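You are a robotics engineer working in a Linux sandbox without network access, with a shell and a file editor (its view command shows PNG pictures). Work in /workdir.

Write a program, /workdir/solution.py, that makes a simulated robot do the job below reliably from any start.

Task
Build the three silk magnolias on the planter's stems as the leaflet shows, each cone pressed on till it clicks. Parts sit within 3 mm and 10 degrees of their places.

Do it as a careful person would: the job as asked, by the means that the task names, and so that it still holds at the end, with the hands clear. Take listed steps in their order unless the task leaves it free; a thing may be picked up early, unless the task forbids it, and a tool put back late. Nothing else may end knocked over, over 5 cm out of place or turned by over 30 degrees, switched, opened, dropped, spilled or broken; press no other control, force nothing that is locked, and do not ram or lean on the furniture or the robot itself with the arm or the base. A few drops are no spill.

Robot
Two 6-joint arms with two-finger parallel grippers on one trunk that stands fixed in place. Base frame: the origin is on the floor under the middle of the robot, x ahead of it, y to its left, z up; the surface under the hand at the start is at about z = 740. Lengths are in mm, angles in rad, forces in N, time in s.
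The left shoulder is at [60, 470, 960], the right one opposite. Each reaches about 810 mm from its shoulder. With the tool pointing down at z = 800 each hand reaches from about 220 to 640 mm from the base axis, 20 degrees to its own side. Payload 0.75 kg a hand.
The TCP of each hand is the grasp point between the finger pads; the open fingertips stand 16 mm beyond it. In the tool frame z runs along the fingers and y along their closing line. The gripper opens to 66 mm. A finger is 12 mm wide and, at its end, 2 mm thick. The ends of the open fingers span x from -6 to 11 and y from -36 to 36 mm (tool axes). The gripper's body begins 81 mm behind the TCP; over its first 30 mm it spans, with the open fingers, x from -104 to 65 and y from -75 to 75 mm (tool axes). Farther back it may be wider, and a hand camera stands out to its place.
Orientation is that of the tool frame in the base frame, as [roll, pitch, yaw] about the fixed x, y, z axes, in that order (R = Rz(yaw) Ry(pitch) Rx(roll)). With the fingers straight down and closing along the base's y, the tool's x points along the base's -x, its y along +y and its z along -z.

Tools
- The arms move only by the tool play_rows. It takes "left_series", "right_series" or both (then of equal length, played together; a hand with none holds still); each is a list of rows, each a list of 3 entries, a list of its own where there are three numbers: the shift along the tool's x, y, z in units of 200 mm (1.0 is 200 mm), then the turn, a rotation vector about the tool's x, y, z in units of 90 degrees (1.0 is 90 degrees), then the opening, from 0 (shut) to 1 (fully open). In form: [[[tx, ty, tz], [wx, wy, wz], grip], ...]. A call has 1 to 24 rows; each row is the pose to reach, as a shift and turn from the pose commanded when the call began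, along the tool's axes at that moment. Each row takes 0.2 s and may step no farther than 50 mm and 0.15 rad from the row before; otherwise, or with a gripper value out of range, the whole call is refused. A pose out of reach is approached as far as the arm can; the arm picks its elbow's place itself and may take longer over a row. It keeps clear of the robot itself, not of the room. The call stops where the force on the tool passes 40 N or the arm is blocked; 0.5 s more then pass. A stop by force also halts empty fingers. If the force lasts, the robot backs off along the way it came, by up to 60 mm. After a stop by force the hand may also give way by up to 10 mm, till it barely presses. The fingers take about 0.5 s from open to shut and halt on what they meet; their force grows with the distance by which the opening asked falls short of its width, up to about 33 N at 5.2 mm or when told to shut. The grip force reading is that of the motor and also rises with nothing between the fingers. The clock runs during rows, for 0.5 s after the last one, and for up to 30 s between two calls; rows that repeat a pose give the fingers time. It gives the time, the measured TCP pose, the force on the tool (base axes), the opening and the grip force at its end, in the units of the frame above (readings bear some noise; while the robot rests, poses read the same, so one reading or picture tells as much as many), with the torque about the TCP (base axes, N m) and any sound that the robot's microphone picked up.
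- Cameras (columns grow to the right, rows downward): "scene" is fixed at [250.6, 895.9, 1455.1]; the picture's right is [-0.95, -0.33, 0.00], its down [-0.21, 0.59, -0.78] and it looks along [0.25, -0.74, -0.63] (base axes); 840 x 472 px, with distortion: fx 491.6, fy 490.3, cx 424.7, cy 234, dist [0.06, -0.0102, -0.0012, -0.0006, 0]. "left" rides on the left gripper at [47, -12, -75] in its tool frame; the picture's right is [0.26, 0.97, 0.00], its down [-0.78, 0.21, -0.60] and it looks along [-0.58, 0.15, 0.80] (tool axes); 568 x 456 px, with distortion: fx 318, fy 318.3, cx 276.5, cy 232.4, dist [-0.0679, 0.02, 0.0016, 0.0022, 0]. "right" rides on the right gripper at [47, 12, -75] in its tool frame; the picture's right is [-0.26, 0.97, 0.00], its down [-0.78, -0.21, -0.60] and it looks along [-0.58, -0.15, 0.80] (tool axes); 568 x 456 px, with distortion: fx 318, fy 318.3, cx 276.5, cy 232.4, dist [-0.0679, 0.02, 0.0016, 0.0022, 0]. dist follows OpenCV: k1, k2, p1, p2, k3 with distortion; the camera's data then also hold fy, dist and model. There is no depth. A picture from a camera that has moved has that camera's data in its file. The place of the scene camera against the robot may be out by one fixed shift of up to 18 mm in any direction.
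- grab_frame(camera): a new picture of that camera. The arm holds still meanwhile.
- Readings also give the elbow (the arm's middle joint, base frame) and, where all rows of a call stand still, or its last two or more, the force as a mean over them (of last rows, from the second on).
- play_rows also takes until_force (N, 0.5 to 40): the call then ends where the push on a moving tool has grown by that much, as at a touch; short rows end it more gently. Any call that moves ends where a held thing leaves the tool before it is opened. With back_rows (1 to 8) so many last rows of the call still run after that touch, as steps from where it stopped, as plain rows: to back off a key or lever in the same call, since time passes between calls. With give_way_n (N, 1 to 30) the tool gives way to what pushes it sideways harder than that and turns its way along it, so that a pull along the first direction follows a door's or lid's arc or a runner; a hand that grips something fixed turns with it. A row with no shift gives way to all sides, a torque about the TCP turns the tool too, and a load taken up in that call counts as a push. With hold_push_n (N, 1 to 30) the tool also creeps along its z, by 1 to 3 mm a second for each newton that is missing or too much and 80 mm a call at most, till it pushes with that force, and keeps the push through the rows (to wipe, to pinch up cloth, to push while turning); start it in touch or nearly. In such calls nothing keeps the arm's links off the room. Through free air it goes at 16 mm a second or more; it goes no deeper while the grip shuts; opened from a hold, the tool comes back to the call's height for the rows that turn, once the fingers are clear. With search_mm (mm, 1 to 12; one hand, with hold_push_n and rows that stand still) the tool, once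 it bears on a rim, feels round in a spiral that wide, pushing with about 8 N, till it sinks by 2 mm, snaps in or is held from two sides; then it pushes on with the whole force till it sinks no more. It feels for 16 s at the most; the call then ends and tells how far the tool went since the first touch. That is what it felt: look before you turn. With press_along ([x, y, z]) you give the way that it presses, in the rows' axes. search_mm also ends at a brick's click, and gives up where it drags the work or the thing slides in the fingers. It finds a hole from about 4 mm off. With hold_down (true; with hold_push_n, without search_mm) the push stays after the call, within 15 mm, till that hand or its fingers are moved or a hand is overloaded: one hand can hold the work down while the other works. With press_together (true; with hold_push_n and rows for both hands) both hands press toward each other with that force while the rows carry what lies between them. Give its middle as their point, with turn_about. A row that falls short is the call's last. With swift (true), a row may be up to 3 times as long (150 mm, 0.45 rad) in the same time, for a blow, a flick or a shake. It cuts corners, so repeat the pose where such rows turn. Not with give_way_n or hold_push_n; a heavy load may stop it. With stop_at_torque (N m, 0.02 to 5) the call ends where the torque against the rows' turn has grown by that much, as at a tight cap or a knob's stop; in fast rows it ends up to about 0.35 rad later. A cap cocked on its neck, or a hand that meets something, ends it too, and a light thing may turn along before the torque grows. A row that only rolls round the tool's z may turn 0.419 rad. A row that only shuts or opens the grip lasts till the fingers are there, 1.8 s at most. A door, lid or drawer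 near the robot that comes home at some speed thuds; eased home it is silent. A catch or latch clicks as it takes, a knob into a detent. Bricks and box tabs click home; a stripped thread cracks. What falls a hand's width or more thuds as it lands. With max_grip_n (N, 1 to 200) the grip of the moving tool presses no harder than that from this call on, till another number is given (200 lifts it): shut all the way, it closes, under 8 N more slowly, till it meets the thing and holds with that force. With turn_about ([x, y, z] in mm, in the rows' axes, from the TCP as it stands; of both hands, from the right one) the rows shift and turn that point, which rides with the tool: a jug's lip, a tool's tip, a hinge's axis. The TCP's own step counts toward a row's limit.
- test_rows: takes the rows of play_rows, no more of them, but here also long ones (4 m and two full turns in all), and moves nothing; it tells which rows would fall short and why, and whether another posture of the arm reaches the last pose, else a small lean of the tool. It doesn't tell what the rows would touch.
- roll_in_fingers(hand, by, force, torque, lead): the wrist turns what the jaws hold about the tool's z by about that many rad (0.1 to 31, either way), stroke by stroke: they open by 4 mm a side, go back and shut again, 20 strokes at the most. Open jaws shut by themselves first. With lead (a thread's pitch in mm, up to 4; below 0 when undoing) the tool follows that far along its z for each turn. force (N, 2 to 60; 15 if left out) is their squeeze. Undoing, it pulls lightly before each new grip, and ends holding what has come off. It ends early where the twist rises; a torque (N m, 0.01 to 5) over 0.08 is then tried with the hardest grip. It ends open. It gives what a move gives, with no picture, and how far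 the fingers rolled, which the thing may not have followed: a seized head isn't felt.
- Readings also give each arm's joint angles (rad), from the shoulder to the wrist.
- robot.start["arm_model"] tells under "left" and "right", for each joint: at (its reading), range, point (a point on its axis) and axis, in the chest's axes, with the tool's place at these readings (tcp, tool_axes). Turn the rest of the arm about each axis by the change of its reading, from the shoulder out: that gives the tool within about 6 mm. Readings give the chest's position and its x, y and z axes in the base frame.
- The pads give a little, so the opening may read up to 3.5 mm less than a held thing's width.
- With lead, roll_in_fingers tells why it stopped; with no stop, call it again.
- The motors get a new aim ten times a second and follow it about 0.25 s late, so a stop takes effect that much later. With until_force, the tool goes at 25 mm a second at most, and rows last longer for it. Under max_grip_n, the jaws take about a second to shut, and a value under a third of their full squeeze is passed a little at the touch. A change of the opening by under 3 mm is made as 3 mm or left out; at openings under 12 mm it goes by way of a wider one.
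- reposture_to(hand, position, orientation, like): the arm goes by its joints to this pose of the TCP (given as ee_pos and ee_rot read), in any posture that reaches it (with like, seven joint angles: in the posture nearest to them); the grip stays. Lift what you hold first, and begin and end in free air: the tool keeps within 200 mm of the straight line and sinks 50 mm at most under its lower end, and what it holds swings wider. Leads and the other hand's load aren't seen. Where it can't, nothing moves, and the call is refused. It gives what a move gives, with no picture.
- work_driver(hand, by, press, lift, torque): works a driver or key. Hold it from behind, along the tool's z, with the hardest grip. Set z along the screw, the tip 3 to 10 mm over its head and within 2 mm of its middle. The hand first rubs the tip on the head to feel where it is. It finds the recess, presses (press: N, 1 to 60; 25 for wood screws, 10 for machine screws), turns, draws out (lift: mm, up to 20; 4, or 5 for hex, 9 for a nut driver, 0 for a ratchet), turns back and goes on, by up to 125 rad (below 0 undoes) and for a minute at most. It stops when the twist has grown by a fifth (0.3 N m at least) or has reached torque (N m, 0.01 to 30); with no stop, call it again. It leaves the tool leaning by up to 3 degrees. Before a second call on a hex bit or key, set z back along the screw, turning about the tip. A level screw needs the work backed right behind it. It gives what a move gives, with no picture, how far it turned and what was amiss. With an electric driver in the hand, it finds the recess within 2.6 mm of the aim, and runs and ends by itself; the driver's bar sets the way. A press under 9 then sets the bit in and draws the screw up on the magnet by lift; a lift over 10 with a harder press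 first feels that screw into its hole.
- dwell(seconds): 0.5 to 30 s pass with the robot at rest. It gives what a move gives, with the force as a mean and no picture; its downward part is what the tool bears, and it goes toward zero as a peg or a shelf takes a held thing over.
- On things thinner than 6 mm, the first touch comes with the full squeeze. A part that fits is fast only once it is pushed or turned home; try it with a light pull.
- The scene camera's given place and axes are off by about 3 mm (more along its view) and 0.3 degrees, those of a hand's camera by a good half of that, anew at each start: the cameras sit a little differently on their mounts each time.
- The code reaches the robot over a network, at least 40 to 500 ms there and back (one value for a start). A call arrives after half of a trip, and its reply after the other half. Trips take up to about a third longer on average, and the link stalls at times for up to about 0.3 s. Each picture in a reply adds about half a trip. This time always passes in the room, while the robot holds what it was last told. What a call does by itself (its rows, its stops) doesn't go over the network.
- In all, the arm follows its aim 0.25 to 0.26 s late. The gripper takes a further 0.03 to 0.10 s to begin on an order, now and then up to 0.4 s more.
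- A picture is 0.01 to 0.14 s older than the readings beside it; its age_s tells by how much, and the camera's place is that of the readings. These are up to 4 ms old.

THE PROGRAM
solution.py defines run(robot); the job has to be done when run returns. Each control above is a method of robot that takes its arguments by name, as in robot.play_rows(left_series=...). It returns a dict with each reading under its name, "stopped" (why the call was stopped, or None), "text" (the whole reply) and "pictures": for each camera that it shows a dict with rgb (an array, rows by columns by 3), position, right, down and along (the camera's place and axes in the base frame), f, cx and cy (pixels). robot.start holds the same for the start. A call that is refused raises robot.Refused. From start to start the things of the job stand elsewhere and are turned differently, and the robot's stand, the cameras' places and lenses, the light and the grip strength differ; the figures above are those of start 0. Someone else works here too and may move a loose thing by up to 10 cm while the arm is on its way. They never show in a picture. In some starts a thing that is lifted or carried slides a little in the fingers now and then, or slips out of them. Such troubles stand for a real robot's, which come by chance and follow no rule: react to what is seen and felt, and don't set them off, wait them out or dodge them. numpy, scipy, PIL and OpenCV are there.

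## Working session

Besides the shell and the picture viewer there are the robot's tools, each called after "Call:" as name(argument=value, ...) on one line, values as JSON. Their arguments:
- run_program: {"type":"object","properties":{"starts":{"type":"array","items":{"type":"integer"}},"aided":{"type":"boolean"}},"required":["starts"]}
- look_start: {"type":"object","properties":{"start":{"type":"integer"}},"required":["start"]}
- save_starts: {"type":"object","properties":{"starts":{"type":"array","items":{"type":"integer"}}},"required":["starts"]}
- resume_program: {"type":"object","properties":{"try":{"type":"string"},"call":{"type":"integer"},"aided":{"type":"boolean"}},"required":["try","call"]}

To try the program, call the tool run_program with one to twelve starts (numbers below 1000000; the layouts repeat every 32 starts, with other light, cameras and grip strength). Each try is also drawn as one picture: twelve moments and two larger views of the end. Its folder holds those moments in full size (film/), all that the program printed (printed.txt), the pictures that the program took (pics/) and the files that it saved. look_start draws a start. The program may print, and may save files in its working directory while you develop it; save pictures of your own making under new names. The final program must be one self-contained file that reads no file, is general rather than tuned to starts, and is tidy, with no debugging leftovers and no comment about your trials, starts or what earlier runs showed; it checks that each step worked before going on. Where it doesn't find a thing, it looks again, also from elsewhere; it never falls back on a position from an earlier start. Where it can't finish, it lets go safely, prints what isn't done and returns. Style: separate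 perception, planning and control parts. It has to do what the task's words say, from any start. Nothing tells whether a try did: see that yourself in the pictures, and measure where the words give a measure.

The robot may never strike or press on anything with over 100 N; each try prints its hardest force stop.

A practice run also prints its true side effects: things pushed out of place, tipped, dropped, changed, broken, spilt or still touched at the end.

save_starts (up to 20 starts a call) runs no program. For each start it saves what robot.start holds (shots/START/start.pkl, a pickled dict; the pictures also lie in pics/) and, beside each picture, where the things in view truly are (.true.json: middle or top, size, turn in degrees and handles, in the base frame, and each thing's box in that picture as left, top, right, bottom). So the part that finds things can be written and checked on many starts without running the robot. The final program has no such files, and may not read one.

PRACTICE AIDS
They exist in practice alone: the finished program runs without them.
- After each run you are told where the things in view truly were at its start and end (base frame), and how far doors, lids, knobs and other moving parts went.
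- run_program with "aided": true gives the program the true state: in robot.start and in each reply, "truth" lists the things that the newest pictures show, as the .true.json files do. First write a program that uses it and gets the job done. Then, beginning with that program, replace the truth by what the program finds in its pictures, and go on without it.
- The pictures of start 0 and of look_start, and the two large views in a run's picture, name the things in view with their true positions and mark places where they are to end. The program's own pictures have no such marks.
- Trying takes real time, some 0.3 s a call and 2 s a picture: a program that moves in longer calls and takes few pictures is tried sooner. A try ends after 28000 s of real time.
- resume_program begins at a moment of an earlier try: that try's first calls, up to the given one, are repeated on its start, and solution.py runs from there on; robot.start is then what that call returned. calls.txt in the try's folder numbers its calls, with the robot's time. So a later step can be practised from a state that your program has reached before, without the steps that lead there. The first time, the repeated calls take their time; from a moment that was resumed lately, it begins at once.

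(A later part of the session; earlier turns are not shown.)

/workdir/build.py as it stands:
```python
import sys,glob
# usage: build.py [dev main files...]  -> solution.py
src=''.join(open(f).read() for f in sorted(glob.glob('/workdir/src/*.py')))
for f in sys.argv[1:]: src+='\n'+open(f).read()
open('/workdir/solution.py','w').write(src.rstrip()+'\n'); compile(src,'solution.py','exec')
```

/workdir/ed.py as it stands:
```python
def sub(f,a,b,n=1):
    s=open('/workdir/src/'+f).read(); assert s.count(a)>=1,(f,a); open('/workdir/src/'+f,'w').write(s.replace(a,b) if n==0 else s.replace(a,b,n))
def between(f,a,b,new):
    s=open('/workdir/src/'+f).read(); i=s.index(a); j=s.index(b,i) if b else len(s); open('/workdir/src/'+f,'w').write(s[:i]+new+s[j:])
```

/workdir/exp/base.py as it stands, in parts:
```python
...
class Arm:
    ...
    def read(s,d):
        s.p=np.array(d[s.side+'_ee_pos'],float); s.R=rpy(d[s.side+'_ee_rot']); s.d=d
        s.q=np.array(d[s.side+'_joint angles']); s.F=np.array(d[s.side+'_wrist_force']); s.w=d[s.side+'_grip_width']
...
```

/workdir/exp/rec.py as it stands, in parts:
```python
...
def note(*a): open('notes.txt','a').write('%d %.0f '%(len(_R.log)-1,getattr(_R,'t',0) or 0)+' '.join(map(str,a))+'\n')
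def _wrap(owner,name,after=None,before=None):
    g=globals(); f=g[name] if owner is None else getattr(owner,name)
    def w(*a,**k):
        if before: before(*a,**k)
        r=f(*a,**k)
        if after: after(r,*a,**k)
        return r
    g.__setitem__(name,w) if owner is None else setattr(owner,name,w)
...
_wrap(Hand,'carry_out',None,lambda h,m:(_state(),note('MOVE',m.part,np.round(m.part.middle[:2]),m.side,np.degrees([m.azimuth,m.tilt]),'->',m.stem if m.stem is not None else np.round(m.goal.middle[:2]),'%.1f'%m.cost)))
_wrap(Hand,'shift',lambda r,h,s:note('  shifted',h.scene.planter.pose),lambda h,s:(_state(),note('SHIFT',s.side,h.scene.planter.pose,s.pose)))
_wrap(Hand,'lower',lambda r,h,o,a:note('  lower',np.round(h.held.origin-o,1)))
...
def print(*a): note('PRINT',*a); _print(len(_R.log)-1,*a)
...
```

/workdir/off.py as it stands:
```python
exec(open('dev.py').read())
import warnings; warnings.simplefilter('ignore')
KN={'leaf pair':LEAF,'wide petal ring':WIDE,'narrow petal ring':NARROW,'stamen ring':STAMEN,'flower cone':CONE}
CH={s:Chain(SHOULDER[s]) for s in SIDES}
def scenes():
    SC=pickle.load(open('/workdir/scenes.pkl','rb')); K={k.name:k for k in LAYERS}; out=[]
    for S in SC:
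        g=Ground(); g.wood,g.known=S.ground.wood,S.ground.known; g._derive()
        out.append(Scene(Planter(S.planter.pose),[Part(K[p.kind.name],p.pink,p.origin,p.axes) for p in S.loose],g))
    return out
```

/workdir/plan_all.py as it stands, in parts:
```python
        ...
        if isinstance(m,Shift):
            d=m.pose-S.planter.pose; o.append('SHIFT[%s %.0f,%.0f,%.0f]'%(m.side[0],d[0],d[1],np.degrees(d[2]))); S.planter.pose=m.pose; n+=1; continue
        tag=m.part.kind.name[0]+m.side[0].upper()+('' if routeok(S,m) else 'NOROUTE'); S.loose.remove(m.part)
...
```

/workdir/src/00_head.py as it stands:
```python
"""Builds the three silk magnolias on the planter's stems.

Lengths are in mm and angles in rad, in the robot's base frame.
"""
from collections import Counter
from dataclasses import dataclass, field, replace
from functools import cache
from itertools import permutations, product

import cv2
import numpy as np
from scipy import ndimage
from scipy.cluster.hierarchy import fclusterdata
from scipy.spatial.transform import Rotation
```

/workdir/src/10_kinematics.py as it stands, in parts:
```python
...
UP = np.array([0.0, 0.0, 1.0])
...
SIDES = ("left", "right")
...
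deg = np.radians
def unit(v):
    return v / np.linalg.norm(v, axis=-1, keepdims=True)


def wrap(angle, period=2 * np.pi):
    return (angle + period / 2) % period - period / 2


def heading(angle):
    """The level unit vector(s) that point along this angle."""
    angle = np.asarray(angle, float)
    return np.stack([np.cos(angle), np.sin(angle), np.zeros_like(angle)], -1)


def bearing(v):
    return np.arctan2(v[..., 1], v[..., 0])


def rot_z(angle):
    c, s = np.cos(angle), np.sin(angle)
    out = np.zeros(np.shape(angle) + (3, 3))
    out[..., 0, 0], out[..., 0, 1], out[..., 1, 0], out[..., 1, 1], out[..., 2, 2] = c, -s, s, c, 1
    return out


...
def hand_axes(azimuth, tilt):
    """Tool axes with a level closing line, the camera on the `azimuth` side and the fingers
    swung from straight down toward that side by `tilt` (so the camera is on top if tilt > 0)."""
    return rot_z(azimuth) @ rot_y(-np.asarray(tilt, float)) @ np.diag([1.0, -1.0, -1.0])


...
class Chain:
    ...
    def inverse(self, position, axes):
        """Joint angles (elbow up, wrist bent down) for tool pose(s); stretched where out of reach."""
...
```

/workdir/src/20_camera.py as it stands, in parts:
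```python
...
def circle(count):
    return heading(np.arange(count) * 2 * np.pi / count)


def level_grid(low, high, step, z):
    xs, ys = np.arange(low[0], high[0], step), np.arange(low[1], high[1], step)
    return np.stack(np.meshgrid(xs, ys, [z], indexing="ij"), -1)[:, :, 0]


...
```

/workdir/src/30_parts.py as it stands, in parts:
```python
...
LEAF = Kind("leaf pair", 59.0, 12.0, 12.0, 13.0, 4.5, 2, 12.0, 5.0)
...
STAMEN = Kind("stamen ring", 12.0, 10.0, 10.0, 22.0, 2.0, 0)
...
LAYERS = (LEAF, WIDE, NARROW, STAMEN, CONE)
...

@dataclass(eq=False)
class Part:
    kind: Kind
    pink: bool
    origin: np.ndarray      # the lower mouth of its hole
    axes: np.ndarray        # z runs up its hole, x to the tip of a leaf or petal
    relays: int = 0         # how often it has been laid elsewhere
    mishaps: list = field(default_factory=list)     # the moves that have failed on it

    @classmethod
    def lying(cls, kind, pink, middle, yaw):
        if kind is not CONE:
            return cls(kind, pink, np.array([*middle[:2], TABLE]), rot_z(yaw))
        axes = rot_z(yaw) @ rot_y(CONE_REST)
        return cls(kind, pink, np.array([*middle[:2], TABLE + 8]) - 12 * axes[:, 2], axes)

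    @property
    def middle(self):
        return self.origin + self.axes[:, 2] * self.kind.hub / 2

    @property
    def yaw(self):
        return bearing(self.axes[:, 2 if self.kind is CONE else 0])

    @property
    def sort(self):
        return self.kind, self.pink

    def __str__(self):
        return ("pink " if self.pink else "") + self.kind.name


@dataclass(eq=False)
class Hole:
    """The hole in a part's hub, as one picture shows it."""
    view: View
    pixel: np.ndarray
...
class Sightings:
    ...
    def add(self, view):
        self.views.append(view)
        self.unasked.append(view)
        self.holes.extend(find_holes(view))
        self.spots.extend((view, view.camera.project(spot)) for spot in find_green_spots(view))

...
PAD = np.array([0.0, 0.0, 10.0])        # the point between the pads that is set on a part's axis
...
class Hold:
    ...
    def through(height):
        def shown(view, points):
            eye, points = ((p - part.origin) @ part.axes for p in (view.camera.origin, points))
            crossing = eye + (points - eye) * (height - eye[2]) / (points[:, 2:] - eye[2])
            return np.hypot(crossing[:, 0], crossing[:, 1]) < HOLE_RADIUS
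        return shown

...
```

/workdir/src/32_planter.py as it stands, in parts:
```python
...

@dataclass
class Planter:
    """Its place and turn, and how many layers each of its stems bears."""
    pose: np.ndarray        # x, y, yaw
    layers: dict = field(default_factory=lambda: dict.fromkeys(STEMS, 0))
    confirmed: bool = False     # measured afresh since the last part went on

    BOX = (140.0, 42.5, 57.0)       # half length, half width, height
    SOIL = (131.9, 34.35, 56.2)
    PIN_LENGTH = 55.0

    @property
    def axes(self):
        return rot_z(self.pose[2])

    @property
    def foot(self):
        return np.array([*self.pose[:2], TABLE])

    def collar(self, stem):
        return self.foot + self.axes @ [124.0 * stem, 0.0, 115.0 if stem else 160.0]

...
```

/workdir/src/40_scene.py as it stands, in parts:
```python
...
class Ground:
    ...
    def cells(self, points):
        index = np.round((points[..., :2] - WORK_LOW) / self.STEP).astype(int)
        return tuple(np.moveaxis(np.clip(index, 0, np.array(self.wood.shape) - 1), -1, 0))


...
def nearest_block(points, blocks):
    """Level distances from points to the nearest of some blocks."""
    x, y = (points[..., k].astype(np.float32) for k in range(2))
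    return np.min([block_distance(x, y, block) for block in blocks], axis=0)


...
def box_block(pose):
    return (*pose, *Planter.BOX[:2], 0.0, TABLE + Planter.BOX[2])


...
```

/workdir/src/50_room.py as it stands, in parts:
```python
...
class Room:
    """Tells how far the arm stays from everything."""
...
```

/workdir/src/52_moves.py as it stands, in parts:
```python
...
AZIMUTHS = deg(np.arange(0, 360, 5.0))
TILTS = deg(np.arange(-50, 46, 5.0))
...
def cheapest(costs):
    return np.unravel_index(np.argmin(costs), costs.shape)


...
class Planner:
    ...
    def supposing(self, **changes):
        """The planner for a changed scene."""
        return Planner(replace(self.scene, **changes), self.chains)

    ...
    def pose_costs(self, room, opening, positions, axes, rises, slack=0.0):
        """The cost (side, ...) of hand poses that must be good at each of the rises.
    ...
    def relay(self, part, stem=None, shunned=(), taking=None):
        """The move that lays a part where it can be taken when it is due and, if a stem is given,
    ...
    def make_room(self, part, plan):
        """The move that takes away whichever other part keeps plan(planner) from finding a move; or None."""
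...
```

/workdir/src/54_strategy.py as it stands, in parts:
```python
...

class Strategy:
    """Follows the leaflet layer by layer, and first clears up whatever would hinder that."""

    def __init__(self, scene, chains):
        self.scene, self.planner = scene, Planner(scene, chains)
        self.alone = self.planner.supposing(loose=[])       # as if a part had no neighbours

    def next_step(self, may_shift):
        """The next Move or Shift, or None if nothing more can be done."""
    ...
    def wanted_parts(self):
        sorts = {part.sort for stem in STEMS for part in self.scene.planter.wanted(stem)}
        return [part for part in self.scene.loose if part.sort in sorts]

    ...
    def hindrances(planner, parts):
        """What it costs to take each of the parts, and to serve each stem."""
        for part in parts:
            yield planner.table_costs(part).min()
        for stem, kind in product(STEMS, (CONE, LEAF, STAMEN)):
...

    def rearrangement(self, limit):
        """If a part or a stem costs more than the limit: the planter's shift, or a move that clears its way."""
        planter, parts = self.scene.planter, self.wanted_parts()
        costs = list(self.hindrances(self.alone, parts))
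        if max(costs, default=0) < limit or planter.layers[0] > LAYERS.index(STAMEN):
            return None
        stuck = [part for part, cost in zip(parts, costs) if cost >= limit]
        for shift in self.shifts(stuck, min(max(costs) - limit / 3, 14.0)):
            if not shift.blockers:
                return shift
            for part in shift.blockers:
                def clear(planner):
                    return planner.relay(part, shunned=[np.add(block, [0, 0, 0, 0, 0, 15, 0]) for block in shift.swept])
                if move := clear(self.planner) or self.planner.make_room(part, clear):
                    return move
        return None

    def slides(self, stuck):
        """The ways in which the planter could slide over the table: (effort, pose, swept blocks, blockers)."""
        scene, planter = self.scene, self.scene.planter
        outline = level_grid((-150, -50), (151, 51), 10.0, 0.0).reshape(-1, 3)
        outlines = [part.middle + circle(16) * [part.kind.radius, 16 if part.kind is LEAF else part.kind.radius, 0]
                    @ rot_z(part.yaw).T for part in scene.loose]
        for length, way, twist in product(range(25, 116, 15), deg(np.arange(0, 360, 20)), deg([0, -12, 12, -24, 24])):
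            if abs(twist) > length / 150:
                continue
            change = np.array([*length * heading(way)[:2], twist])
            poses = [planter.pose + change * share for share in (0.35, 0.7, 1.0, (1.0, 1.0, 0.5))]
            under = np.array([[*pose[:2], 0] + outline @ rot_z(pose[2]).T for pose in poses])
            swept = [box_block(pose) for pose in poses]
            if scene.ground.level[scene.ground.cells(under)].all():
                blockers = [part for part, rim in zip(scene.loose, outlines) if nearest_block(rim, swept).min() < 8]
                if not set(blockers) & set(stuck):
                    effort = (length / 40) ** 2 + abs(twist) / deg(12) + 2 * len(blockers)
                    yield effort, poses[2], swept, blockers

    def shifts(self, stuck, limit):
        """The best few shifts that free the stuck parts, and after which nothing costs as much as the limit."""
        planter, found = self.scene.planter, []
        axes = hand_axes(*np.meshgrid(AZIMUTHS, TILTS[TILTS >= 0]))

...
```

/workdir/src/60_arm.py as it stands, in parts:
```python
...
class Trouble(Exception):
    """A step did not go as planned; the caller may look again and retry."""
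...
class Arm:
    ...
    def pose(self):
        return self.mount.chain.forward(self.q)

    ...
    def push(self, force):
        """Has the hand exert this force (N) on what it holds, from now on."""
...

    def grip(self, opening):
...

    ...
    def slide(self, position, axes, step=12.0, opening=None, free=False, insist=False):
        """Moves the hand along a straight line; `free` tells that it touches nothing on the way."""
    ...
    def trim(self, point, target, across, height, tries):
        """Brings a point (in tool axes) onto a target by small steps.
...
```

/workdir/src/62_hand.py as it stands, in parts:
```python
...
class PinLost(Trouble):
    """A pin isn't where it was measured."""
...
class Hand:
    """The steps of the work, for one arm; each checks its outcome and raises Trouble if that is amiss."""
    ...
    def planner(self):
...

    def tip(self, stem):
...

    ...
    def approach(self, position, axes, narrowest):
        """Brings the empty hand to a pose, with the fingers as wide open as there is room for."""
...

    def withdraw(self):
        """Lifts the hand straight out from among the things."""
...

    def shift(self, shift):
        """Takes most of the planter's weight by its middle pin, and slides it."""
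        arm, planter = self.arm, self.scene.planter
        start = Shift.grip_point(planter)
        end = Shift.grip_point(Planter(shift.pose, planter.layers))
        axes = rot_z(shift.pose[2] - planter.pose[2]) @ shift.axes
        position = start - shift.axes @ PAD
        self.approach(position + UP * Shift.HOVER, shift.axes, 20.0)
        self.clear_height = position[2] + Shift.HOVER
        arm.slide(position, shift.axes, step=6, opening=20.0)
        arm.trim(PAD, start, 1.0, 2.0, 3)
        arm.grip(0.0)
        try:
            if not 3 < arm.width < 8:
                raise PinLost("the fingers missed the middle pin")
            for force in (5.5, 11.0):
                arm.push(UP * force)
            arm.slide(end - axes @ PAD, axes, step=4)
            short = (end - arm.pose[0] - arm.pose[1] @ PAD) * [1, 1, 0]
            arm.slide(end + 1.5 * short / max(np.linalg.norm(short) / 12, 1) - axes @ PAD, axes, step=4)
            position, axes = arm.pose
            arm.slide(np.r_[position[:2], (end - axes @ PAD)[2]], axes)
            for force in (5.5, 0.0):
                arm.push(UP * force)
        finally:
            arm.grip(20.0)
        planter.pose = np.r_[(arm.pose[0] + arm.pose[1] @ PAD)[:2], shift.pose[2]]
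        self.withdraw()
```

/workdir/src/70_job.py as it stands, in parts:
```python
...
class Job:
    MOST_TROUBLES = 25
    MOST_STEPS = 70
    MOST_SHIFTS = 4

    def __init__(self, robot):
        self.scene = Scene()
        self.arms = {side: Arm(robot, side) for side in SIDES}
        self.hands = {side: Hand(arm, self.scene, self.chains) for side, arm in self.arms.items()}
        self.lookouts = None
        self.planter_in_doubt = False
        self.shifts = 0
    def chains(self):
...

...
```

```bash
cd /workdir && cat > e1.py <<'EOF'
from ed import *
between('54_strategy.py','@dataclass\nclass Shift','class Strategy','''@dataclass(eq=False)
class Shift:
    """One arm lifts an end of the planter a little by its pin, and draws it along; the other end trails."""
    planter: Planter
    stem: int
    way: np.ndarray
    side: str = None
    axes: np.ndarray = None     # the hand's

    HOVER = 35.0
    OPENING = 20.0

    @property
    def grip_point(self):
        return self.planter.tip(self.stem) - UP * (11.0 if self.planter.layers[self.stem] < 3 else 6.5)

    @cached_property
    def poses(self):
        """Those that the planter passes through."""
        half, poses = Planter.BOX[0], []
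        outward = self.stem * self.planter.axes[:, 0]
        heel = self.planter.foot - half * outward
        for share in (0.25, 0.5, 0.75, 1.0):
            pin = self.planter.foot + Planter.STEM_SPACING * self.stem * self.planter.axes[:, 0] + share * self.way
            turned = unit(pin - heel)
            middle = pin - Planter.STEM_SPACING * turned
            heel = middle - half * turned
            poses.append(np.r_[middle[:2], self.planter.pose[2] + wrap(bearing(turned) - bearing(outward))])
        return poses

    @property
    def outcome(self):
        return Planter(self.poses[-1], self.planter.layers)


''')
sub('00_head.py','import cache','import cache, cached_property')
sub('32_planter.py','    PIN_LENGTH = 55.0\n','    STEM_SPACING = 124.0\n    PIN_LENGTH = 55.0\n')
sub('32_planter.py','[124.0 * stem, 0.0','[self.STEM_SPACING * stem, 0.0')
between('54_strategy.py','    def rearrangement',None,'''    def rearrangement(self, limit):
        """If a part or a stem costs more than the limit: a shift of the planter, or a move that clears its way."""
        parts = self.wanted_parts()
        costs = list(self.hindrances(self.alone, parts))
        if max(costs, default=0) < limit:
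            return None
        stuck = [part for part, cost in zip(parts, costs) if cost >= limit]
        for shift, swept, blockers in self.remedies(stuck, min(max(costs) - limit / 3, 14.0)):
            if not blockers:
                return shift
            for part in blockers:
                def clear(planner):
                    return planner.relay(part, shunned=[np.add(block, [0, 0, 0, 0, 0, 15, 0]) for block in swept])
                if move := clear(self.planner) or self.planner.make_room(part, clear):
                    return move
        return None

    def walks(self):
        """Series of shifts: one end of the planter is drawn any way, and then the other may be swung after it."""
        planter = self.scene.planter
        ends = [stem for stem in (-1, 1) if planter.layers[stem] <= LAYERS.index(STAMEN)]
        for stem, length, angle in product(ends, range(30, 121, 22), deg(np.arange(-150, 151, 30))):
            first = Shift(planter, stem, length * stem * heading(planter.pose[2] + angle))
            yield [first]
            for swing in (-105, -80, -55, -30, 30, 55, 80, 105) if -stem in ends else ():
                yield [first, Shift(first.outcome, -stem, swing * first.outcome.axes[:, 1])]

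    def open_walks(self, stuck):
        """The walks that stay on the bare table: (effort, shifts, swept blocks, parts in their way)."""
        scene = self.scene
        outline = level_grid((-150, -50), (151, 51), 10.0, 0.0).reshape(-1, 3)
        rims = np.array([part.middle + circle(16) * [part.kind.radius, 16 if part.kind is LEAF else part.kind.radius, 0]
                         @ rot_z(part.yaw).T for part in scene.loose]).reshape(-1, 16, 3)
        for shifts in self.walks():
            poses = [pose for shift in shifts for pose in shift.poses[1::2]]
            change = poses[-1] - scene.planter.pose
            under = np.array([[*pose[:2], 0] + outline @ rot_z(pose[2]).T for pose in poses])
            if abs(change[2]) < deg(26) and scene.ground.level[scene.ground.cells(under)].all():
                swept = [box_block(pose) for pose in poses]
                blockers = [part for part, gap in zip(scene.loose, nearest_block(rims, swept).min(1)) if gap < 8]
                if not set(blockers) & set(stuck):
                    effort = (np.linalg.norm(change[:2]) / 40) ** 2 + abs(change[2]) / deg(15) + 2 * len(blockers)
                    effort += sum(1 + np.linalg.norm(shift.way) / 100 for shift in shifts)
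                    yield effort, shifts, swept, blockers

    def choose_grip(self, shift):
        """Settles the arm and the hand's axes for a shift, and returns their cost."""
        azimuths, tilts = np.meshgrid(AZIMUTHS[::2], TILTS[TILTS >= 0][::2])
        axes = hand_axes(azimuths, tilts)
        ends = [shift.grip_point - axes @ PAD + share * shift.way for share in (0, 1)]
        costs = ((tilts - deg(20)) / deg(20)) ** 2
        for planter, positions in zip((shift.planter, shift.outcome), ends):
            room = Room(replace(self.scene, planter=planter), without_stem=shift.stem)
            costs = costs + self.planner.pose_costs(room, Shift.OPENING, positions, axes, (0.0, Shift.HOVER))
        for side, own in zip(SIDES, costs):
            own[np.ptp(self.planner.chains[side].inverse(np.array(ends), axes), axis=0).max(-1) > 1.0] = np.inf
        best = cheapest(costs)
        shift.side, shift.axes = SIDES[best[0]], axes[best[1:]]
        return costs[best]

    def remedies(self, stuck, limit):
        """The best few walks that free the stuck parts, and after which nothing costs as much as the limit:
        (first shift, swept blocks, parts in their way)."""
        found, grip_cost, parts = [], cache(self.choose_grip), self.wanted_parts()
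        for effort, shifts, swept, blockers in sorted(self.open_walks(stuck), key=lambda walk: walk[0]):
            if len(found) >= 3 and effort + 5 > found[0][0]:
                break
            if np.isinf(grip_cost(shifts[0])):
                continue
            near = [part for part in parts if part not in blockers + stuck
                    and nearest_block(part.middle, swept[-1:]) < 130]
            costs = [0.0]
            for cost in self.hindrances(self.alone.supposing(planter=shifts[-1].outcome), stuck + near):
                costs.append(cost)
                if cost >= limit:
                    break
            else:
                total = effort + 1.5 * max(costs) + 0.5 * max(map(grip_cost, shifts))
                if np.isfinite(total):
                    found.append((total, shifts[0], swept, blockers))
                    found.sort(key=lambda remedy: remedy[0])
        return [remedy[1:] for remedy in found[:4]]
''')
between('62_hand.py','    def shift(self, shift)',None,'''    def shift(self, shift):
        """Lifts an end of the planter just off the table by its pin, draws it along and sets it down."""
        arm, position = self.arm, shift.grip_point - shift.axes @ PAD
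        self.approach(position + UP * Shift.HOVER, shift.axes, Shift.OPENING)
        self.clear_height = position[2] + Shift.HOVER
        arm.slide(position, shift.axes, step=6, opening=Shift.OPENING)
        arm.trim(PAD, shift.grip_point, 1.0, 2.0, 3)
        arm.grip(0.0)
        position, axes = arm.pose
        try:
            if not 3 < arm.width < 8:
                raise PinLost("the fingers missed the planter's pin")
            arm.push(UP * 3.5)
            arm.slide(position + UP * 6, axes, step=3)
            for force in (5.5, 7.5, 9.5, 11.5):
                if arm.pose[0][2] < position[2] + 4:
                    arm.push(UP * force)
            arm.slide(position + shift.way + UP * 6, axes, step=4)
            arm.slide(np.r_[arm.pose[0][:2], position[2]], axes, step=3)
            arm.push(np.zeros(3))
        finally:
            self.scene.planter.pose = replace(shift, way=(arm.pose[0] - position) * [1, 1, 0]).poses[-1]
            arm.grip(Shift.OPENING)
        self.withdraw()
''')
sub('70_job.py','MOST_SHIFTS = 4','MOST_SHIFTS = 7')
EOF
python3 e1.py && sed -i "s/d=m.pose-S.planter.pose; o.append('SHIFT\[%s %.0f,%.0f,%.0f\]'%(m.side\[0\],d\[0\],d\[1\],np.degrees(d\[2\]))); S.planter.pose=m.pose/d=m.poses[-1]-S.planter.pose; o.append('SHIFT[%s%d %.0f,%.0f,%.0f]'%(m.side[0],m.stem,d[0],d[1],np.degrees(d[2]))); S.planter.pose=m.poses[-1]/; s/n<4/n<7/" plan_all.py && export OMP_NUM_THREADS=1 OPENBLAS_NUM_THREADS=1 && (python3 plan_all.py 0 2 3 5 6 28 > o1.txt 2>&1 & python3 plan_all.py 11 13 14 21 26 > o2.txt 2>&1; wait; cat o1.txt o2.txt)
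```

```text
0 LEFT ['narrow petal ring', 'stamen ring', 'leaf pair', 'wide petal ring', 'cone'] 14 lL1 lR> lL1 wL0 wL1 nL1 nR> nL1 sL1 sL1 cR> cL3 cL> cL2 13s
2 OK 21 sR> SHIFT[r1 -30,35,-15] lL> cR> cL> lR1 lL1 lR1 wL0 wL9 wL1 nR0 nL2 nR1 sR1 sL1 sR1 cR3 cL4 cL> cL3 24s
3 OK 21 SHIFT[r1 -9,17,-6] SHIFT[l-1 -25,13,11] cL> lR1 lL1 lR3 wL1 wL> wR1 wL> wR2 nR0 nR> nL1 nR2 sR1 sL1 sR2 cL3 cR4 cR4 23s
5 OK 21 SHIFT[l1 -44,13,6] cL> lR1 lL1 lR5 wL0 wL1 wL0 nR0 nR> nL2 nR3 sL1 sL2 sR3 cR> cR3 cR> cL3 cL> cL3 15s
6 OK 23 nL> SHIFT[l1 -40,4,16] sR> sL> SHIFT[r-1 -26,-10,-11] cL> cL> lL1 lR1 lR4 wL0 wL1 wL2 nR1 nL1 nR5 sR1 sL1 sR4 cL3 cR5 cL> cL3 49s
28 OK 21 SHIFT[r1 -28,-2,-11] sL> cR> cL> lR1 lL1 lR3 wL0 wL1 wL0 nR0 nL4 nR3 sL0 sR1 sL1 cR7 cL> cL3 cR> cR2 23s
11 OK 21 SHIFT[r1 -40,-4,-16] sL> cR> cR> lR1 lL1 lR1 wL0 wL4 wL1 nR0 nL1 nR1 sL0 sL4 sL4 cR3 cR> cL3 cR> cR3 36s
13 OK 23 SHIFT[l-1 -40,7,16] sL> cL> lL1 lR3 lR> lL1 wL0 wL2 wL1 nL1 nR1 nR> nL1 sL0 sR2 sL1 cL> cL2 cL> cR3 cL> cL3 44s
14 OK 22 SHIFT[r-1 -25,11,-3] SHIFT[r1 -27,-19,-10] lR1 lR2 lL1 wL0 wL1 nR> wL> wR1 nR1 nR3 nR1 sL1 sL> sR1 sL1 cL3 cL> cR6 cL> cL3 49s
21 OK 22 SHIFT[l-1 -24,29,9] SHIFT[r1 -25,21,-10] cL> lR0 lL1 lL> lL1 wL0 wL1 wL1 nR0 nL1 nR> nL1 sR0 sL0 sL1 cR3 cR> cL3 cR> cR3 25s
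26 LEFT ['narrow petal ring', 'stamen ring', 'leaf pair', 'wide petal ring', 'cone'] 13 lL1 lR> lL1 wL0 wL1 nL1 nR> nL1 sL1 sL1 cL3 cL> cL3 15s
```

```bash
cd /workdir && export OMP_NUM_THREADS=1 OPENBLAS_NUM_THREADS=1 && cat > t.py <<'EOF'
exec(open('off.py').read())
SC=scenes()
for s in range(32):
    S=SC[s]; st=Strategy(S,CH)
    print(s,S.planter.pose[:2],'%.0f'%np.degrees(S.planter.pose[2]),[ '%.1f'%st.choose_grip(Shift(S.planter,k,np.array([-30.,0,0]))) for k in (-1,1,0)][:2],np.array(list(st.hindrances(st.alone,[]))))
EOF
python3 t.py
```

```text
0 [612. 124.] 97 ['inf', '0.2'] [3.74  inf  inf 1.55 0.81 0.68 0.93 1.8  1.67]
1 [547.  29.] -120 ['0.6', '0.2'] [1.38 0.95 0.85 1.23 0.81 0.7  0.9  2.09 2.03]
2 [519. -52.] -94 ['0.3', '0.2'] [1.54 0.82 0.7  1.48 0.82 0.7  1.06 0.81 0.77]
3 [605. -78.] -106 ['inf', '0.2'] [1.39 8.22 7.97 1.55 0.81 0.68 0.95 2.89 2.77]
4 [570.  82.] -79 ['0.2', '1.5'] [1.51 0.82 0.7  0.95 2.99 2.77 0.97 1.15 1.09]
5 [520.  71.] -1 ['0.2', '2.3'] [1.4  0.84 0.72 7.46 9.04  inf 1.23 0.76 0.72]
6 [523. 117.] 91 ['0.7', '0.2'] [1.26 1.22 1.09 1.42 0.85 0.71 1.41 0.71 0.67]
7 [518.  29.] -156 ['1.5', '0.2'] [1.56 4.23 5.8  1.53 0.8  0.69 0.95 1.01 0.96]
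8 [572.  67.] -89 ['0.2', '0.7'] [1.55 0.81 0.68 1.22 1.42 1.29 0.94 1.84 1.68]
9 [526. -18.] -89 ['0.2', '0.2'] [1.55 0.81 0.68 1.54 0.82 0.69 0.91 1.63 1.54]
10 [568. -77.] -108 ['1.5', '0.2'] [0.98 4.36 4.21 1.49 0.81 0.7  0.95 1.2  1.14]
11 [531.  17.] -91 ['0.2', '0.2'] [1.54 0.82 0.69 1.55 0.81 0.68 0.9  2.   1.88]
12 [578. -69.] -80 ['0.6', '0.3'] [1.33 1.02 0.91 1.55 0.82 0.69 0.9  2.04 1.98]
13 [550. 125.] -93 ['0.2', '1.2'] [1.49 0.83 0.7  1.04 2.24 2.1  1.3  0.73 0.69]
14 [513. -22.] -5 ['0.2', 'inf'] [1.53 0.81 0.68 6.99 9.82  inf 0.93 1.05 1.  ]
15 [568. 239.] -104 ['0.2', '0.2'] [1.5  0.83 0.78 1.55 0.83 0.96 1.5  0.72 0.67]
16 [538. 155.] 80 ['0.6', '0.2'] [1.   0.88 1.36 1.47 0.84 0.7  1.46 0.71 0.67]
17 [518.  85.] -90 ['0.2', '0.5'] [1.46 0.84 0.71 1.46 0.84 0.73 1.31 0.74 0.7 ]
18 [568.  55.] -108 ['0.4', '0.4'] [1.5  0.84 0.72 1.5  0.82 0.71 0.9  2.04 1.98]
19 [443.  90.] 71 ['0.2', '0.2'] [1.52 0.81 0.69 1.38 0.87 0.73 0.97 0.72 0.67]
20 [497.  57.] -87 ['0.2', '0.2'] [1.44 0.84 0.71 1.55 0.8  0.68 0.99 0.73 0.69]
21 [536.  74.] -93 ['0.2', '0.5'] [1.51 0.82 0.69 1.46 0.85 0.74 1.12 0.8  0.76]
22 [559. -17.] -96 ['0.5', '0.2'] [1.47 0.85 0.73 1.55 0.81 0.68 0.93 3.34 3.1 ]
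23 [572.   5.] -62 ['0.2', '1.4'] [1.54 0.8  0.68 0.98 2.36 2.25 1.02 5.12 4.95]
24 [571. -19.] 100 ['0.4', '0.3'] [1.48 0.85 0.72 1.54 0.81 0.7  0.96 4.3  4.21]
25 [469.  27.] 139 ['0.6', '0.2'] [1.3  1.13 1.14 1.25 0.88 0.73 0.91 0.74 0.7 ]
26 [583. 118.] 112 ['inf', '0.2'] [3.96  inf  inf 1.47 0.82 0.7  1.   0.92 0.87]
27 [458. 179.] 91 ['0.2', '0.1'] [1.22 0.83 1.17 1.24 0.81 0.77 1.41 0.73 0.69]
28 [511.  70.] -91 ['0.2', '0.3'] [1.46 0.84 0.71 1.54 0.8  0.69 1.23 0.74 0.7 ]
29 [541. -29.] -102 ['0.6', '0.2'] [1.44 0.87 0.75 1.52 0.81 0.69 0.94 1.96 1.86]
30 [569.   0.] 96 ['0.4', '0.3'] [1.48 0.84 0.72 1.55 0.82 0.7  1.04 5.38 5.23]
31 [564.  45.] 92 ['0.6', '0.2'] [1.38 0.94 0.83 1.55 0.82 0.69 0.91 2.16 2.09]
```

```bash
cd /workdir && export OMP_NUM_THREADS=1 OPENBLAS_NUM_THREADS=1 && python3 - <<'EOF'
from ed import *
sub('54_strategy.py','np.meshgrid(AZIMUTHS[::2], TILTS[TILTS >= 0][::2])','np.meshgrid(AZIMUTHS[::2], deg(np.arange(0, 71, 10)))')
sub('54_strategy.py','((tilts - deg(20)) / deg(20)) ** 2','((tilts - deg(25)) / deg(30)) ** 2')
EOF
cat > t.py <<'EOF'
exec(open('off.py').read())
SC=scenes()
for s in (0,3,5,14,26):
    S=SC[s]; st=Strategy(S,CH)
    for k in (-1,1):
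        sh=Shift(S.planter,k,np.array([-30.,0,0])); c=st.choose_grip(sh)
        print(s,k,c,sh.side,np.degrees(np.arccos(-sh.axes[2,2])),CH[sh.side].inverse(sh.grip_point-sh.axes@PAD,sh.axes))
EOF
python3 t.py; (python3 plan_all.py 0 3 14 > o1.txt 2>&1 & python3 plan_all.py 26 5 > o2.txt 2>&1; wait; cat o1.txt o2.txt)
```

```text
0 -1 1.4986106034864894 right 50.0 [ 0.74  0.98  0.73 -0.3   0.59 -2.75]
0 1 0.24747997621369022 left 19.999999999999993 [-0.33  0.64  1.16 -0.21  1.05 -2.52]
3 -1 1.301402109288394 left 50.0 [-0.57  0.91  0.88 -0.45  0.55 -2.55]
3 1 0.24960213450798532 right 19.999999999999993 [ 0.56  0.63  1.18 -0.21  1.04 -2.51]
5 -1 0.251251183665264 left 19.999999999999993 [-0.79  0.44  1.51 -0.25  0.92 -2.41]
5 1 1.509922130739367 left 50.0 [-0.48  0.92  0.86 -0.69  0.7  -2.19]
14 -1 0.2444399229925524 right 19.999999999999993 [ 1.01  0.57  1.28 -0.19  0.98 -2.58]
14 1 1.5444474028504764 right 50.0 [0.59 0.92 0.86 0.42 0.55 2.59]
26 -1 1.6047342885918408 right 50.0 [ 0.74  1.    0.69 -0.29  0.6  -2.76]
26 1 0.24524000620889574 left 19.999999999999993 [-0.53  0.47  1.46  0.22  0.92  2.5 ]
0 OK 22 SHIFT[r-1 -22,-30,-9] lR> lL1 lR2 lR> lL1 wL0 wL> wR2 wL1 nL1 nR2 nR> nL1 sL1 sR5 sL2 cR3 cR> cL3 cL> cL3 14s
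3 OK 20 SHIFT[l-1 -26,10,11] cL> lR1 lL2 lR3 wL1 wL> wR1 wL> wR1 nR0 nR> nL1 nR1 sR1 sL1 sR1 cL3 cR4 cR4 15s
14 OK 22 SHIFT[r-1 -25,11,-3] SHIFT[r1 -27,-19,-10] lR1 lR2 lL1 wL0 wL1 nR> wL> wR1 nR1 nR3 nR1 sL1 sL> sR1 sL1 cL3 cL> cR6 cL> cL3 53s
26 OK 21 SHIFT[r-1 -53,22,-20] lL> lL1 lR2 lR> lL1 wL0 wL1 wL0 nL1 nR1 nR> nL1 sL1 sR1 sL1 cL3 cL> cL3 cR> cL3 15s
5 OK 21 SHIFT[l1 -44,13,6] cL> lR1 lL1 lR5 wL0 wL1 wL0 nR0 nR> nL2 nR3 sL1 sL2 sR3 cR> cR3 cR> cL3 cL> cL3 14s
```

```bash
cd /workdir && cat > exp/short.py <<'EOF'
_co=Hand.carry_out
def _c(h,m):
    if m.stem is not None: _J.MOST_TROUBLES=-1; raise Trouble('dev stop')
    _co(h,m)
Hand.carry_out=_c
_wrap(Arm,'slide',lambda r,a,p,ax,**k:k.get('step') in(3,4) and note('  slid',np.round(a.pose[0]-p,1),a.reply[a.side+'_wrist_force']))
EOF
sed -i "s/note('SHIFT',s.side,h.scene.planter.pose,s.pose)/note('SHIFT',s.side,s.stem,s.way,h.scene.planter.pose,s.poses[-1])/" exp/rec.py && python3 build.py exp/rec.py exp/short.py
```

```text
(no output)
```

Call:
run_program(starts=[0,11,13,21], aided=true)

```text
start 0: the program ran to its end; ended at 69 s after 42 calls; force stops 0; side effects: none; picture: runs/018_start0/film.png
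truly, at the start (base frame, mm): stem planter middle [612.0, 124.0, 847.0], turned 97.0 degrees; leaf pair middle [519.0, 245.0, 746.0], turned 89.0 degrees; wide petal ring middle [421.0, 450.0, 751.0], turned -94.0 degrees; narrow petal ring middle [391.0, -268.0, 756.0], turned -82.0 degrees; stamen ring middle [437.0, 128.0, 745.0], turned -171.0 degrees; leaf pair middle [590.0, -90.0, 746.0], turned -35.0 degrees; wide petal ring middle [369.0, 283.0, 751.0], turned 62.0 degrees; narrow petal ring middle [495.0, -246.0, 756.0], turned -7.0 degrees; stamen ring middle [398.0, 0.0, 745.0], turned -30.0 degrees; leaf pair middle [714.0, -250.0, 746.0], turned -125.0 degrees; wide petal ring middle [588.0, 424.0, 751.0], turned -160.0 degrees; narrow petal ring middle [399.0, -101.0, 756.0], turned -52.0 degrees; stamen ring middle [508.0, 130.0, 745.0], turned -80.0 degrees; flower cone middle [394.0, -187.0, 748.0], turned 179.0 degrees; flower cone middle [394.0, 140.0, 748.0], turned -50.0 degrees; flower cone middle [302.0, -269.0, 748.0], turned 89.0 degrees
truly, at the end (base frame, mm): stem planter middle [612.0, 124.0, 847.0], turned 97.0 degrees; leaf pair middle [519.0, 245.0, 746.0], turned 89.0 degrees; wide petal ring middle [421.0, 450.0, 751.0], turned -94.0 degrees; narrow petal ring middle [391.0, -268.0, 756.0], turned -82.0 degrees; stamen ring middle [437.0, 128.0, 745.0], turned -171.0 degrees; leaf pair middle [590.0, -90.0, 746.0], turned -35.0 degrees; wide petal ring middle [369.0, 283.0, 751.0], turned 62.0 degrees; narrow petal ring middle [495.0, -246.0, 756.0], turned -7.0 degrees; stamen ring middle [398.0, 0.0, 745.0], turned -30.0 degrees; leaf pair middle [714.0, -250.0, 746.0], turned -125.0 degrees; wide petal ring middle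 [588.0, 424.0, 751.0], turned -160.0 degrees; narrow petal ring middle [399.0, -101.0, 756.0], turned -52.0 degrees; stamen ring middle [508.0, 130.0, 745.0], turned -80.0 degrees; flower cone middle [394.0, -187.0, 748.0], turned 179.0 degrees; flower cone middle [394.0, 140.0, 748.0], turned -50.0 degrees; flower cone middle [302.0, -269.0, 748.0], turned 89.0 degrees
42 dev stop
42 Not done: stem 1 still lacks: leaf pair, wide petal ring, narrow petal ring, stamen ring, cone
42 Not done: stem 3 still lacks: leaf pair, wide petal ring, narrow petal ring, stamen ring, cone
42 Not done: stem 2 still lacks: leaf pair, pink wide petal ring, pink narrow petal ring, stamen ring, cone

start 11: the program ran to its end; ended at 312 s after 133 calls; force stops 0; side effects: none; picture: runs/018_start11/film.png
truly, at the start (base frame, mm): stem planter middle [531.0, 17.0, 847.0], turned -91.0 degrees; leaf pair middle [524.0, 237.0, 746.0], turned -3.0 degrees; wide petal ring middle [402.0, 335.0, 751.0], turned -85.0 degrees; narrow petal ring middle [335.0, -323.0, 756.0], turned -122.0 degrees; stamen ring middle [635.0, 160.0, 745.0], turned -112.0 degrees; leaf pair middle [610.0, -251.0, 746.0], turned 3.0 degrees; wide petal ring middle [333.0, 198.0, 751.0], turned 79.0 degrees; narrow petal ring middle [481.0, -363.0, 756.0], turned -158.0 degrees; stamen ring middle [425.0, 190.0, 745.0], turned -25.0 degrees; leaf pair middle [621.0, -364.0, 746.0], turned -116.0 degrees; wide petal ring middle [665.0, 338.0, 751.0], turned -73.0 degrees; narrow petal ring middle [375.0, -49.0, 756.0], turned -83.0 degrees; stamen ring middle [453.0, 128.0, 745.0], turned 72.0 degrees; flower cone middle [627.0, -34.0, 748.0], turned 0.0 degrees; flower cone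 middle [452.0, -213.0, 748.0], turned 155.0 degrees; flower cone middle [391.0, -130.0, 748.0], turned 157.0 degrees
truly, at the end (base frame, mm): stem planter middle [495.0, 13.0, 847.0], turned -106.0 degrees; leaf pair middle [524.0, 237.0, 746.0], turned -3.0 degrees; wide petal ring middle [402.0, 335.0, 751.0], turned -85.0 degrees; narrow petal ring middle [335.0, -323.0, 756.0], turned -122.0 degrees; stamen ring middle [531.0, 368.0, 745.0], turned -172.0 degrees; leaf pair middle [610.0, -251.0, 746.0], turned 3.0 degrees; wide petal ring middle [333.0, 198.0, 751.0], turned 79.0 degrees; narrow petal ring middle [481.0, -363.0, 756.0], turned -158.0 degrees; stamen ring middle [425.0, 190.0, 745.0], turned -25.0 degrees; leaf pair middle [621.0, -364.0, 746.0], turned -116.0 degrees; wide petal ring middle [665.0, 338.0, 751.0], turned -73.0 degrees; narrow petal ring middle [375.0, -49.0, 756.0], turned -83.0 degrees; stamen ring middle [453.0, 128.0, 745.0], turned 72.0 degrees; flower cone middle [345.0, -206.0, 747.0], turned -16.0 degrees; flower cone middle [452.0, -213.0, 748.0], turned 155.0 degrees; flower cone middle [431.0, -280.0, 747.0], turned -77.0 degrees
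132 dev stop
133 Not done: stem 1 still lacks: leaf pair, wide petal ring, narrow petal ring, stamen ring, cone
133 Not done: stem 3 still lacks: leaf pair, wide petal ring, narrow petal ring, stamen ring, cone
133 Not done: stem 2 still lacks: leaf pair, pink wide petal ring, pink narrow petal ring, stamen ring, cone

start 13: the program ran to its end; ended at 261 s after 108 calls; force stops 0; side effects: none; picture: runs/018_start13/film.png
truly, at the start (base frame, mm): stem planter middle [550.0, 125.0, 847.0], turned -93.0 degrees; leaf pair middle [681.0, 291.0, 746.0], turned -37.0 degrees; wide petal ring middle [461.0, 478.0, 751.0], turned -101.0 degrees; narrow petal ring middle [434.0, -226.0, 756.0], turned -55.0 degrees; stamen ring middle [348.0, 460.0, 745.0], turned 64.0 degrees; leaf pair middle [537.0, -105.0, 746.0], turned 23.0 degrees; wide petal ring middle [371.0, 328.0, 751.0], turned -99.0 degrees; narrow petal ring middle [557.0, -200.0, 756.0], turned -180.0 degrees; stamen ring middle [404.0, 98.0, 745.0], turned -88.0 degrees; leaf pair middle [711.0, -271.0, 746.0], turned -140.0 degrees; wide petal ring middle [634.0, 466.0, 751.0], turned -180.0 degrees; narrow petal ring middle [367.0, -37.0, 756.0], turned 49.0 degrees; stamen ring middle [425.0, 211.0, 745.0], turned -57.0 degrees; flower cone middle [669.0, 119.0, 748.0], turned -101.0 degrees; flower cone middle [665.0, 193.0, 748.0], turned 142.0 degrees; flower cone middle [449.0, 41.0, 748.0], turned -66.0 degrees
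truly, at the end (base frame, mm): stem planter middle [512.0, 130.0, 847.0], turned -76.0 degrees; leaf pair middle [681.0, 291.0, 746.0], turned -37.0 degrees; wide petal ring middle [461.0, 478.0, 751.0], turned -101.0 degrees; narrow petal ring middle [434.0, -226.0, 756.0], turned -55.0 degrees; stamen ring middle [348.0, 460.0, 745.0], turned 64.0 degrees; leaf pair middle [537.0, -105.0, 746.0], turned 23.0 degrees; wide petal ring middle [371.0, 328.0, 751.0], turned -99.0 degrees; narrow petal ring middle [557.0, -200.0, 756.0], turned -180.0 degrees; stamen ring middle [404.0, 98.0, 745.0], turned -88.0 degrees; leaf pair middle [711.0, -271.0, 746.0], turned -140.0 degrees; wide petal ring middle [634.0, 466.0, 751.0], turned -180.0 degrees; narrow petal ring middle [367.0, -37.0, 756.0], turned 49.0 degrees; stamen ring middle [504.0, -82.0, 751.0], turned -90.0 degrees; flower cone middle [566.0, 346.0, 747.0], turned -54.0 degrees; flower cone middle [665.0, 193.0, 748.0], turned 142.0 degrees; flower cone middle [449.0, 41.0, 748.0], turned -66.0 degrees
85 the left arm was stopped: stopped in row 5 (left hand): the held thing left the tool; the commanded pose is now the measured one
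107 dev stop
108 Not done: stem 1 still lacks: leaf pair, wide petal ring, narrow petal ring, stamen ring, cone
108 Not done: stem 3 still lacks: leaf pair, wide petal ring, narrow petal ring, stamen ring, cone
108 Not done: stem 2 still lacks: leaf pair, pink wide petal ring, pink narrow petal ring, stamen ring, cone

start 21: the program ran to its end; ended at 213 s after 113 calls; force stops 0; side effects: none; picture: runs/018_start21/film.png
truly, at the start (base frame, mm): stem planter middle [536.0, 74.0, 847.0], turned -93.0 degrees; leaf pair middle [606.0, 299.0, 746.0], turned -40.0 degrees; wide petal ring middle [398.0, 428.0, 751.0], turned -98.0 degrees; narrow petal ring middle [325.0, -276.0, 756.0], turned -95.0 degrees; stamen ring middle [335.0, 57.0, 745.0], turned 82.0 degrees; leaf pair middle [645.0, 43.0, 746.0], turned -102.0 degrees; wide petal ring middle [370.0, 230.0, 751.0], turned -132.0 degrees; narrow petal ring middle [568.0, -261.0, 756.0], turned 93.0 degrees; stamen ring middle [288.0, -129.0, 745.0], turned 64.0 degrees; leaf pair middle [410.0, -261.0, 746.0], turned -90.0 degrees; wide petal ring middle [545.0, 435.0, 751.0], turned -95.0 degrees; narrow petal ring middle [371.0, -128.0, 756.0], turned 154.0 degrees; stamen ring middle [317.0, 110.0, 745.0], turned -97.0 degrees; flower cone middle [405.0, -2.0, 748.0], turned -38.0 degrees; flower cone middle [713.0, -190.0, 748.0], turned 5.0 degrees; flower cone middle [544.0, -109.0, 748.0], turned -36.0 degrees
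truly, at the end (base frame, mm): stem planter middle [483.0, 101.0, 847.0], turned -91.0 degrees; leaf pair middle [606.0, 299.0, 746.0], turned -40.0 degrees; wide petal ring middle [398.0, 428.0, 751.0], turned -98.0 degrees; narrow petal ring middle [325.0, -276.0, 756.0], turned -95.0 degrees; stamen ring middle [335.0, 57.0, 745.0], turned 82.0 degrees; leaf pair middle [645.0, 43.0, 746.0], turned -102.0 degrees; wide petal ring middle [370.0, 230.0, 751.0], turned -132.0 degrees; narrow petal ring middle [568.0, -261.0, 756.0], turned 93.0 degrees; stamen ring middle [288.0, -129.0, 745.0], turned 64.0 degrees; leaf pair middle [410.0, -261.0, 746.0], turned -90.0 degrees; wide petal ring middle [545.0, 435.0, 751.0], turned -95.0 degrees; narrow petal ring middle [371.0, -128.0, 756.0], turned 154.0 degrees; stamen ring middle [317.0, 110.0, 745.0], turned -97.0 degrees; flower cone middle [405.0, -2.0, 748.0], turned -38.0 degrees; flower cone middle [713.0, -190.0, 748.0], turned 5.0 degrees; flower cone middle [544.0, -109.0, 748.0], turned -36.0 degrees
113 dev stop
113 Not done: stem 1 still lacks: leaf pair, wide petal ring, narrow petal ring, stamen ring, cone
113 Not done: stem 3 still lacks: leaf pair, wide petal ring, narrow petal ring, stamen ring, cone
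113 Not done: stem 2 still lacks: leaf pair, pink wide petal ring, pink narrow petal ring, stamen ring, cone
```

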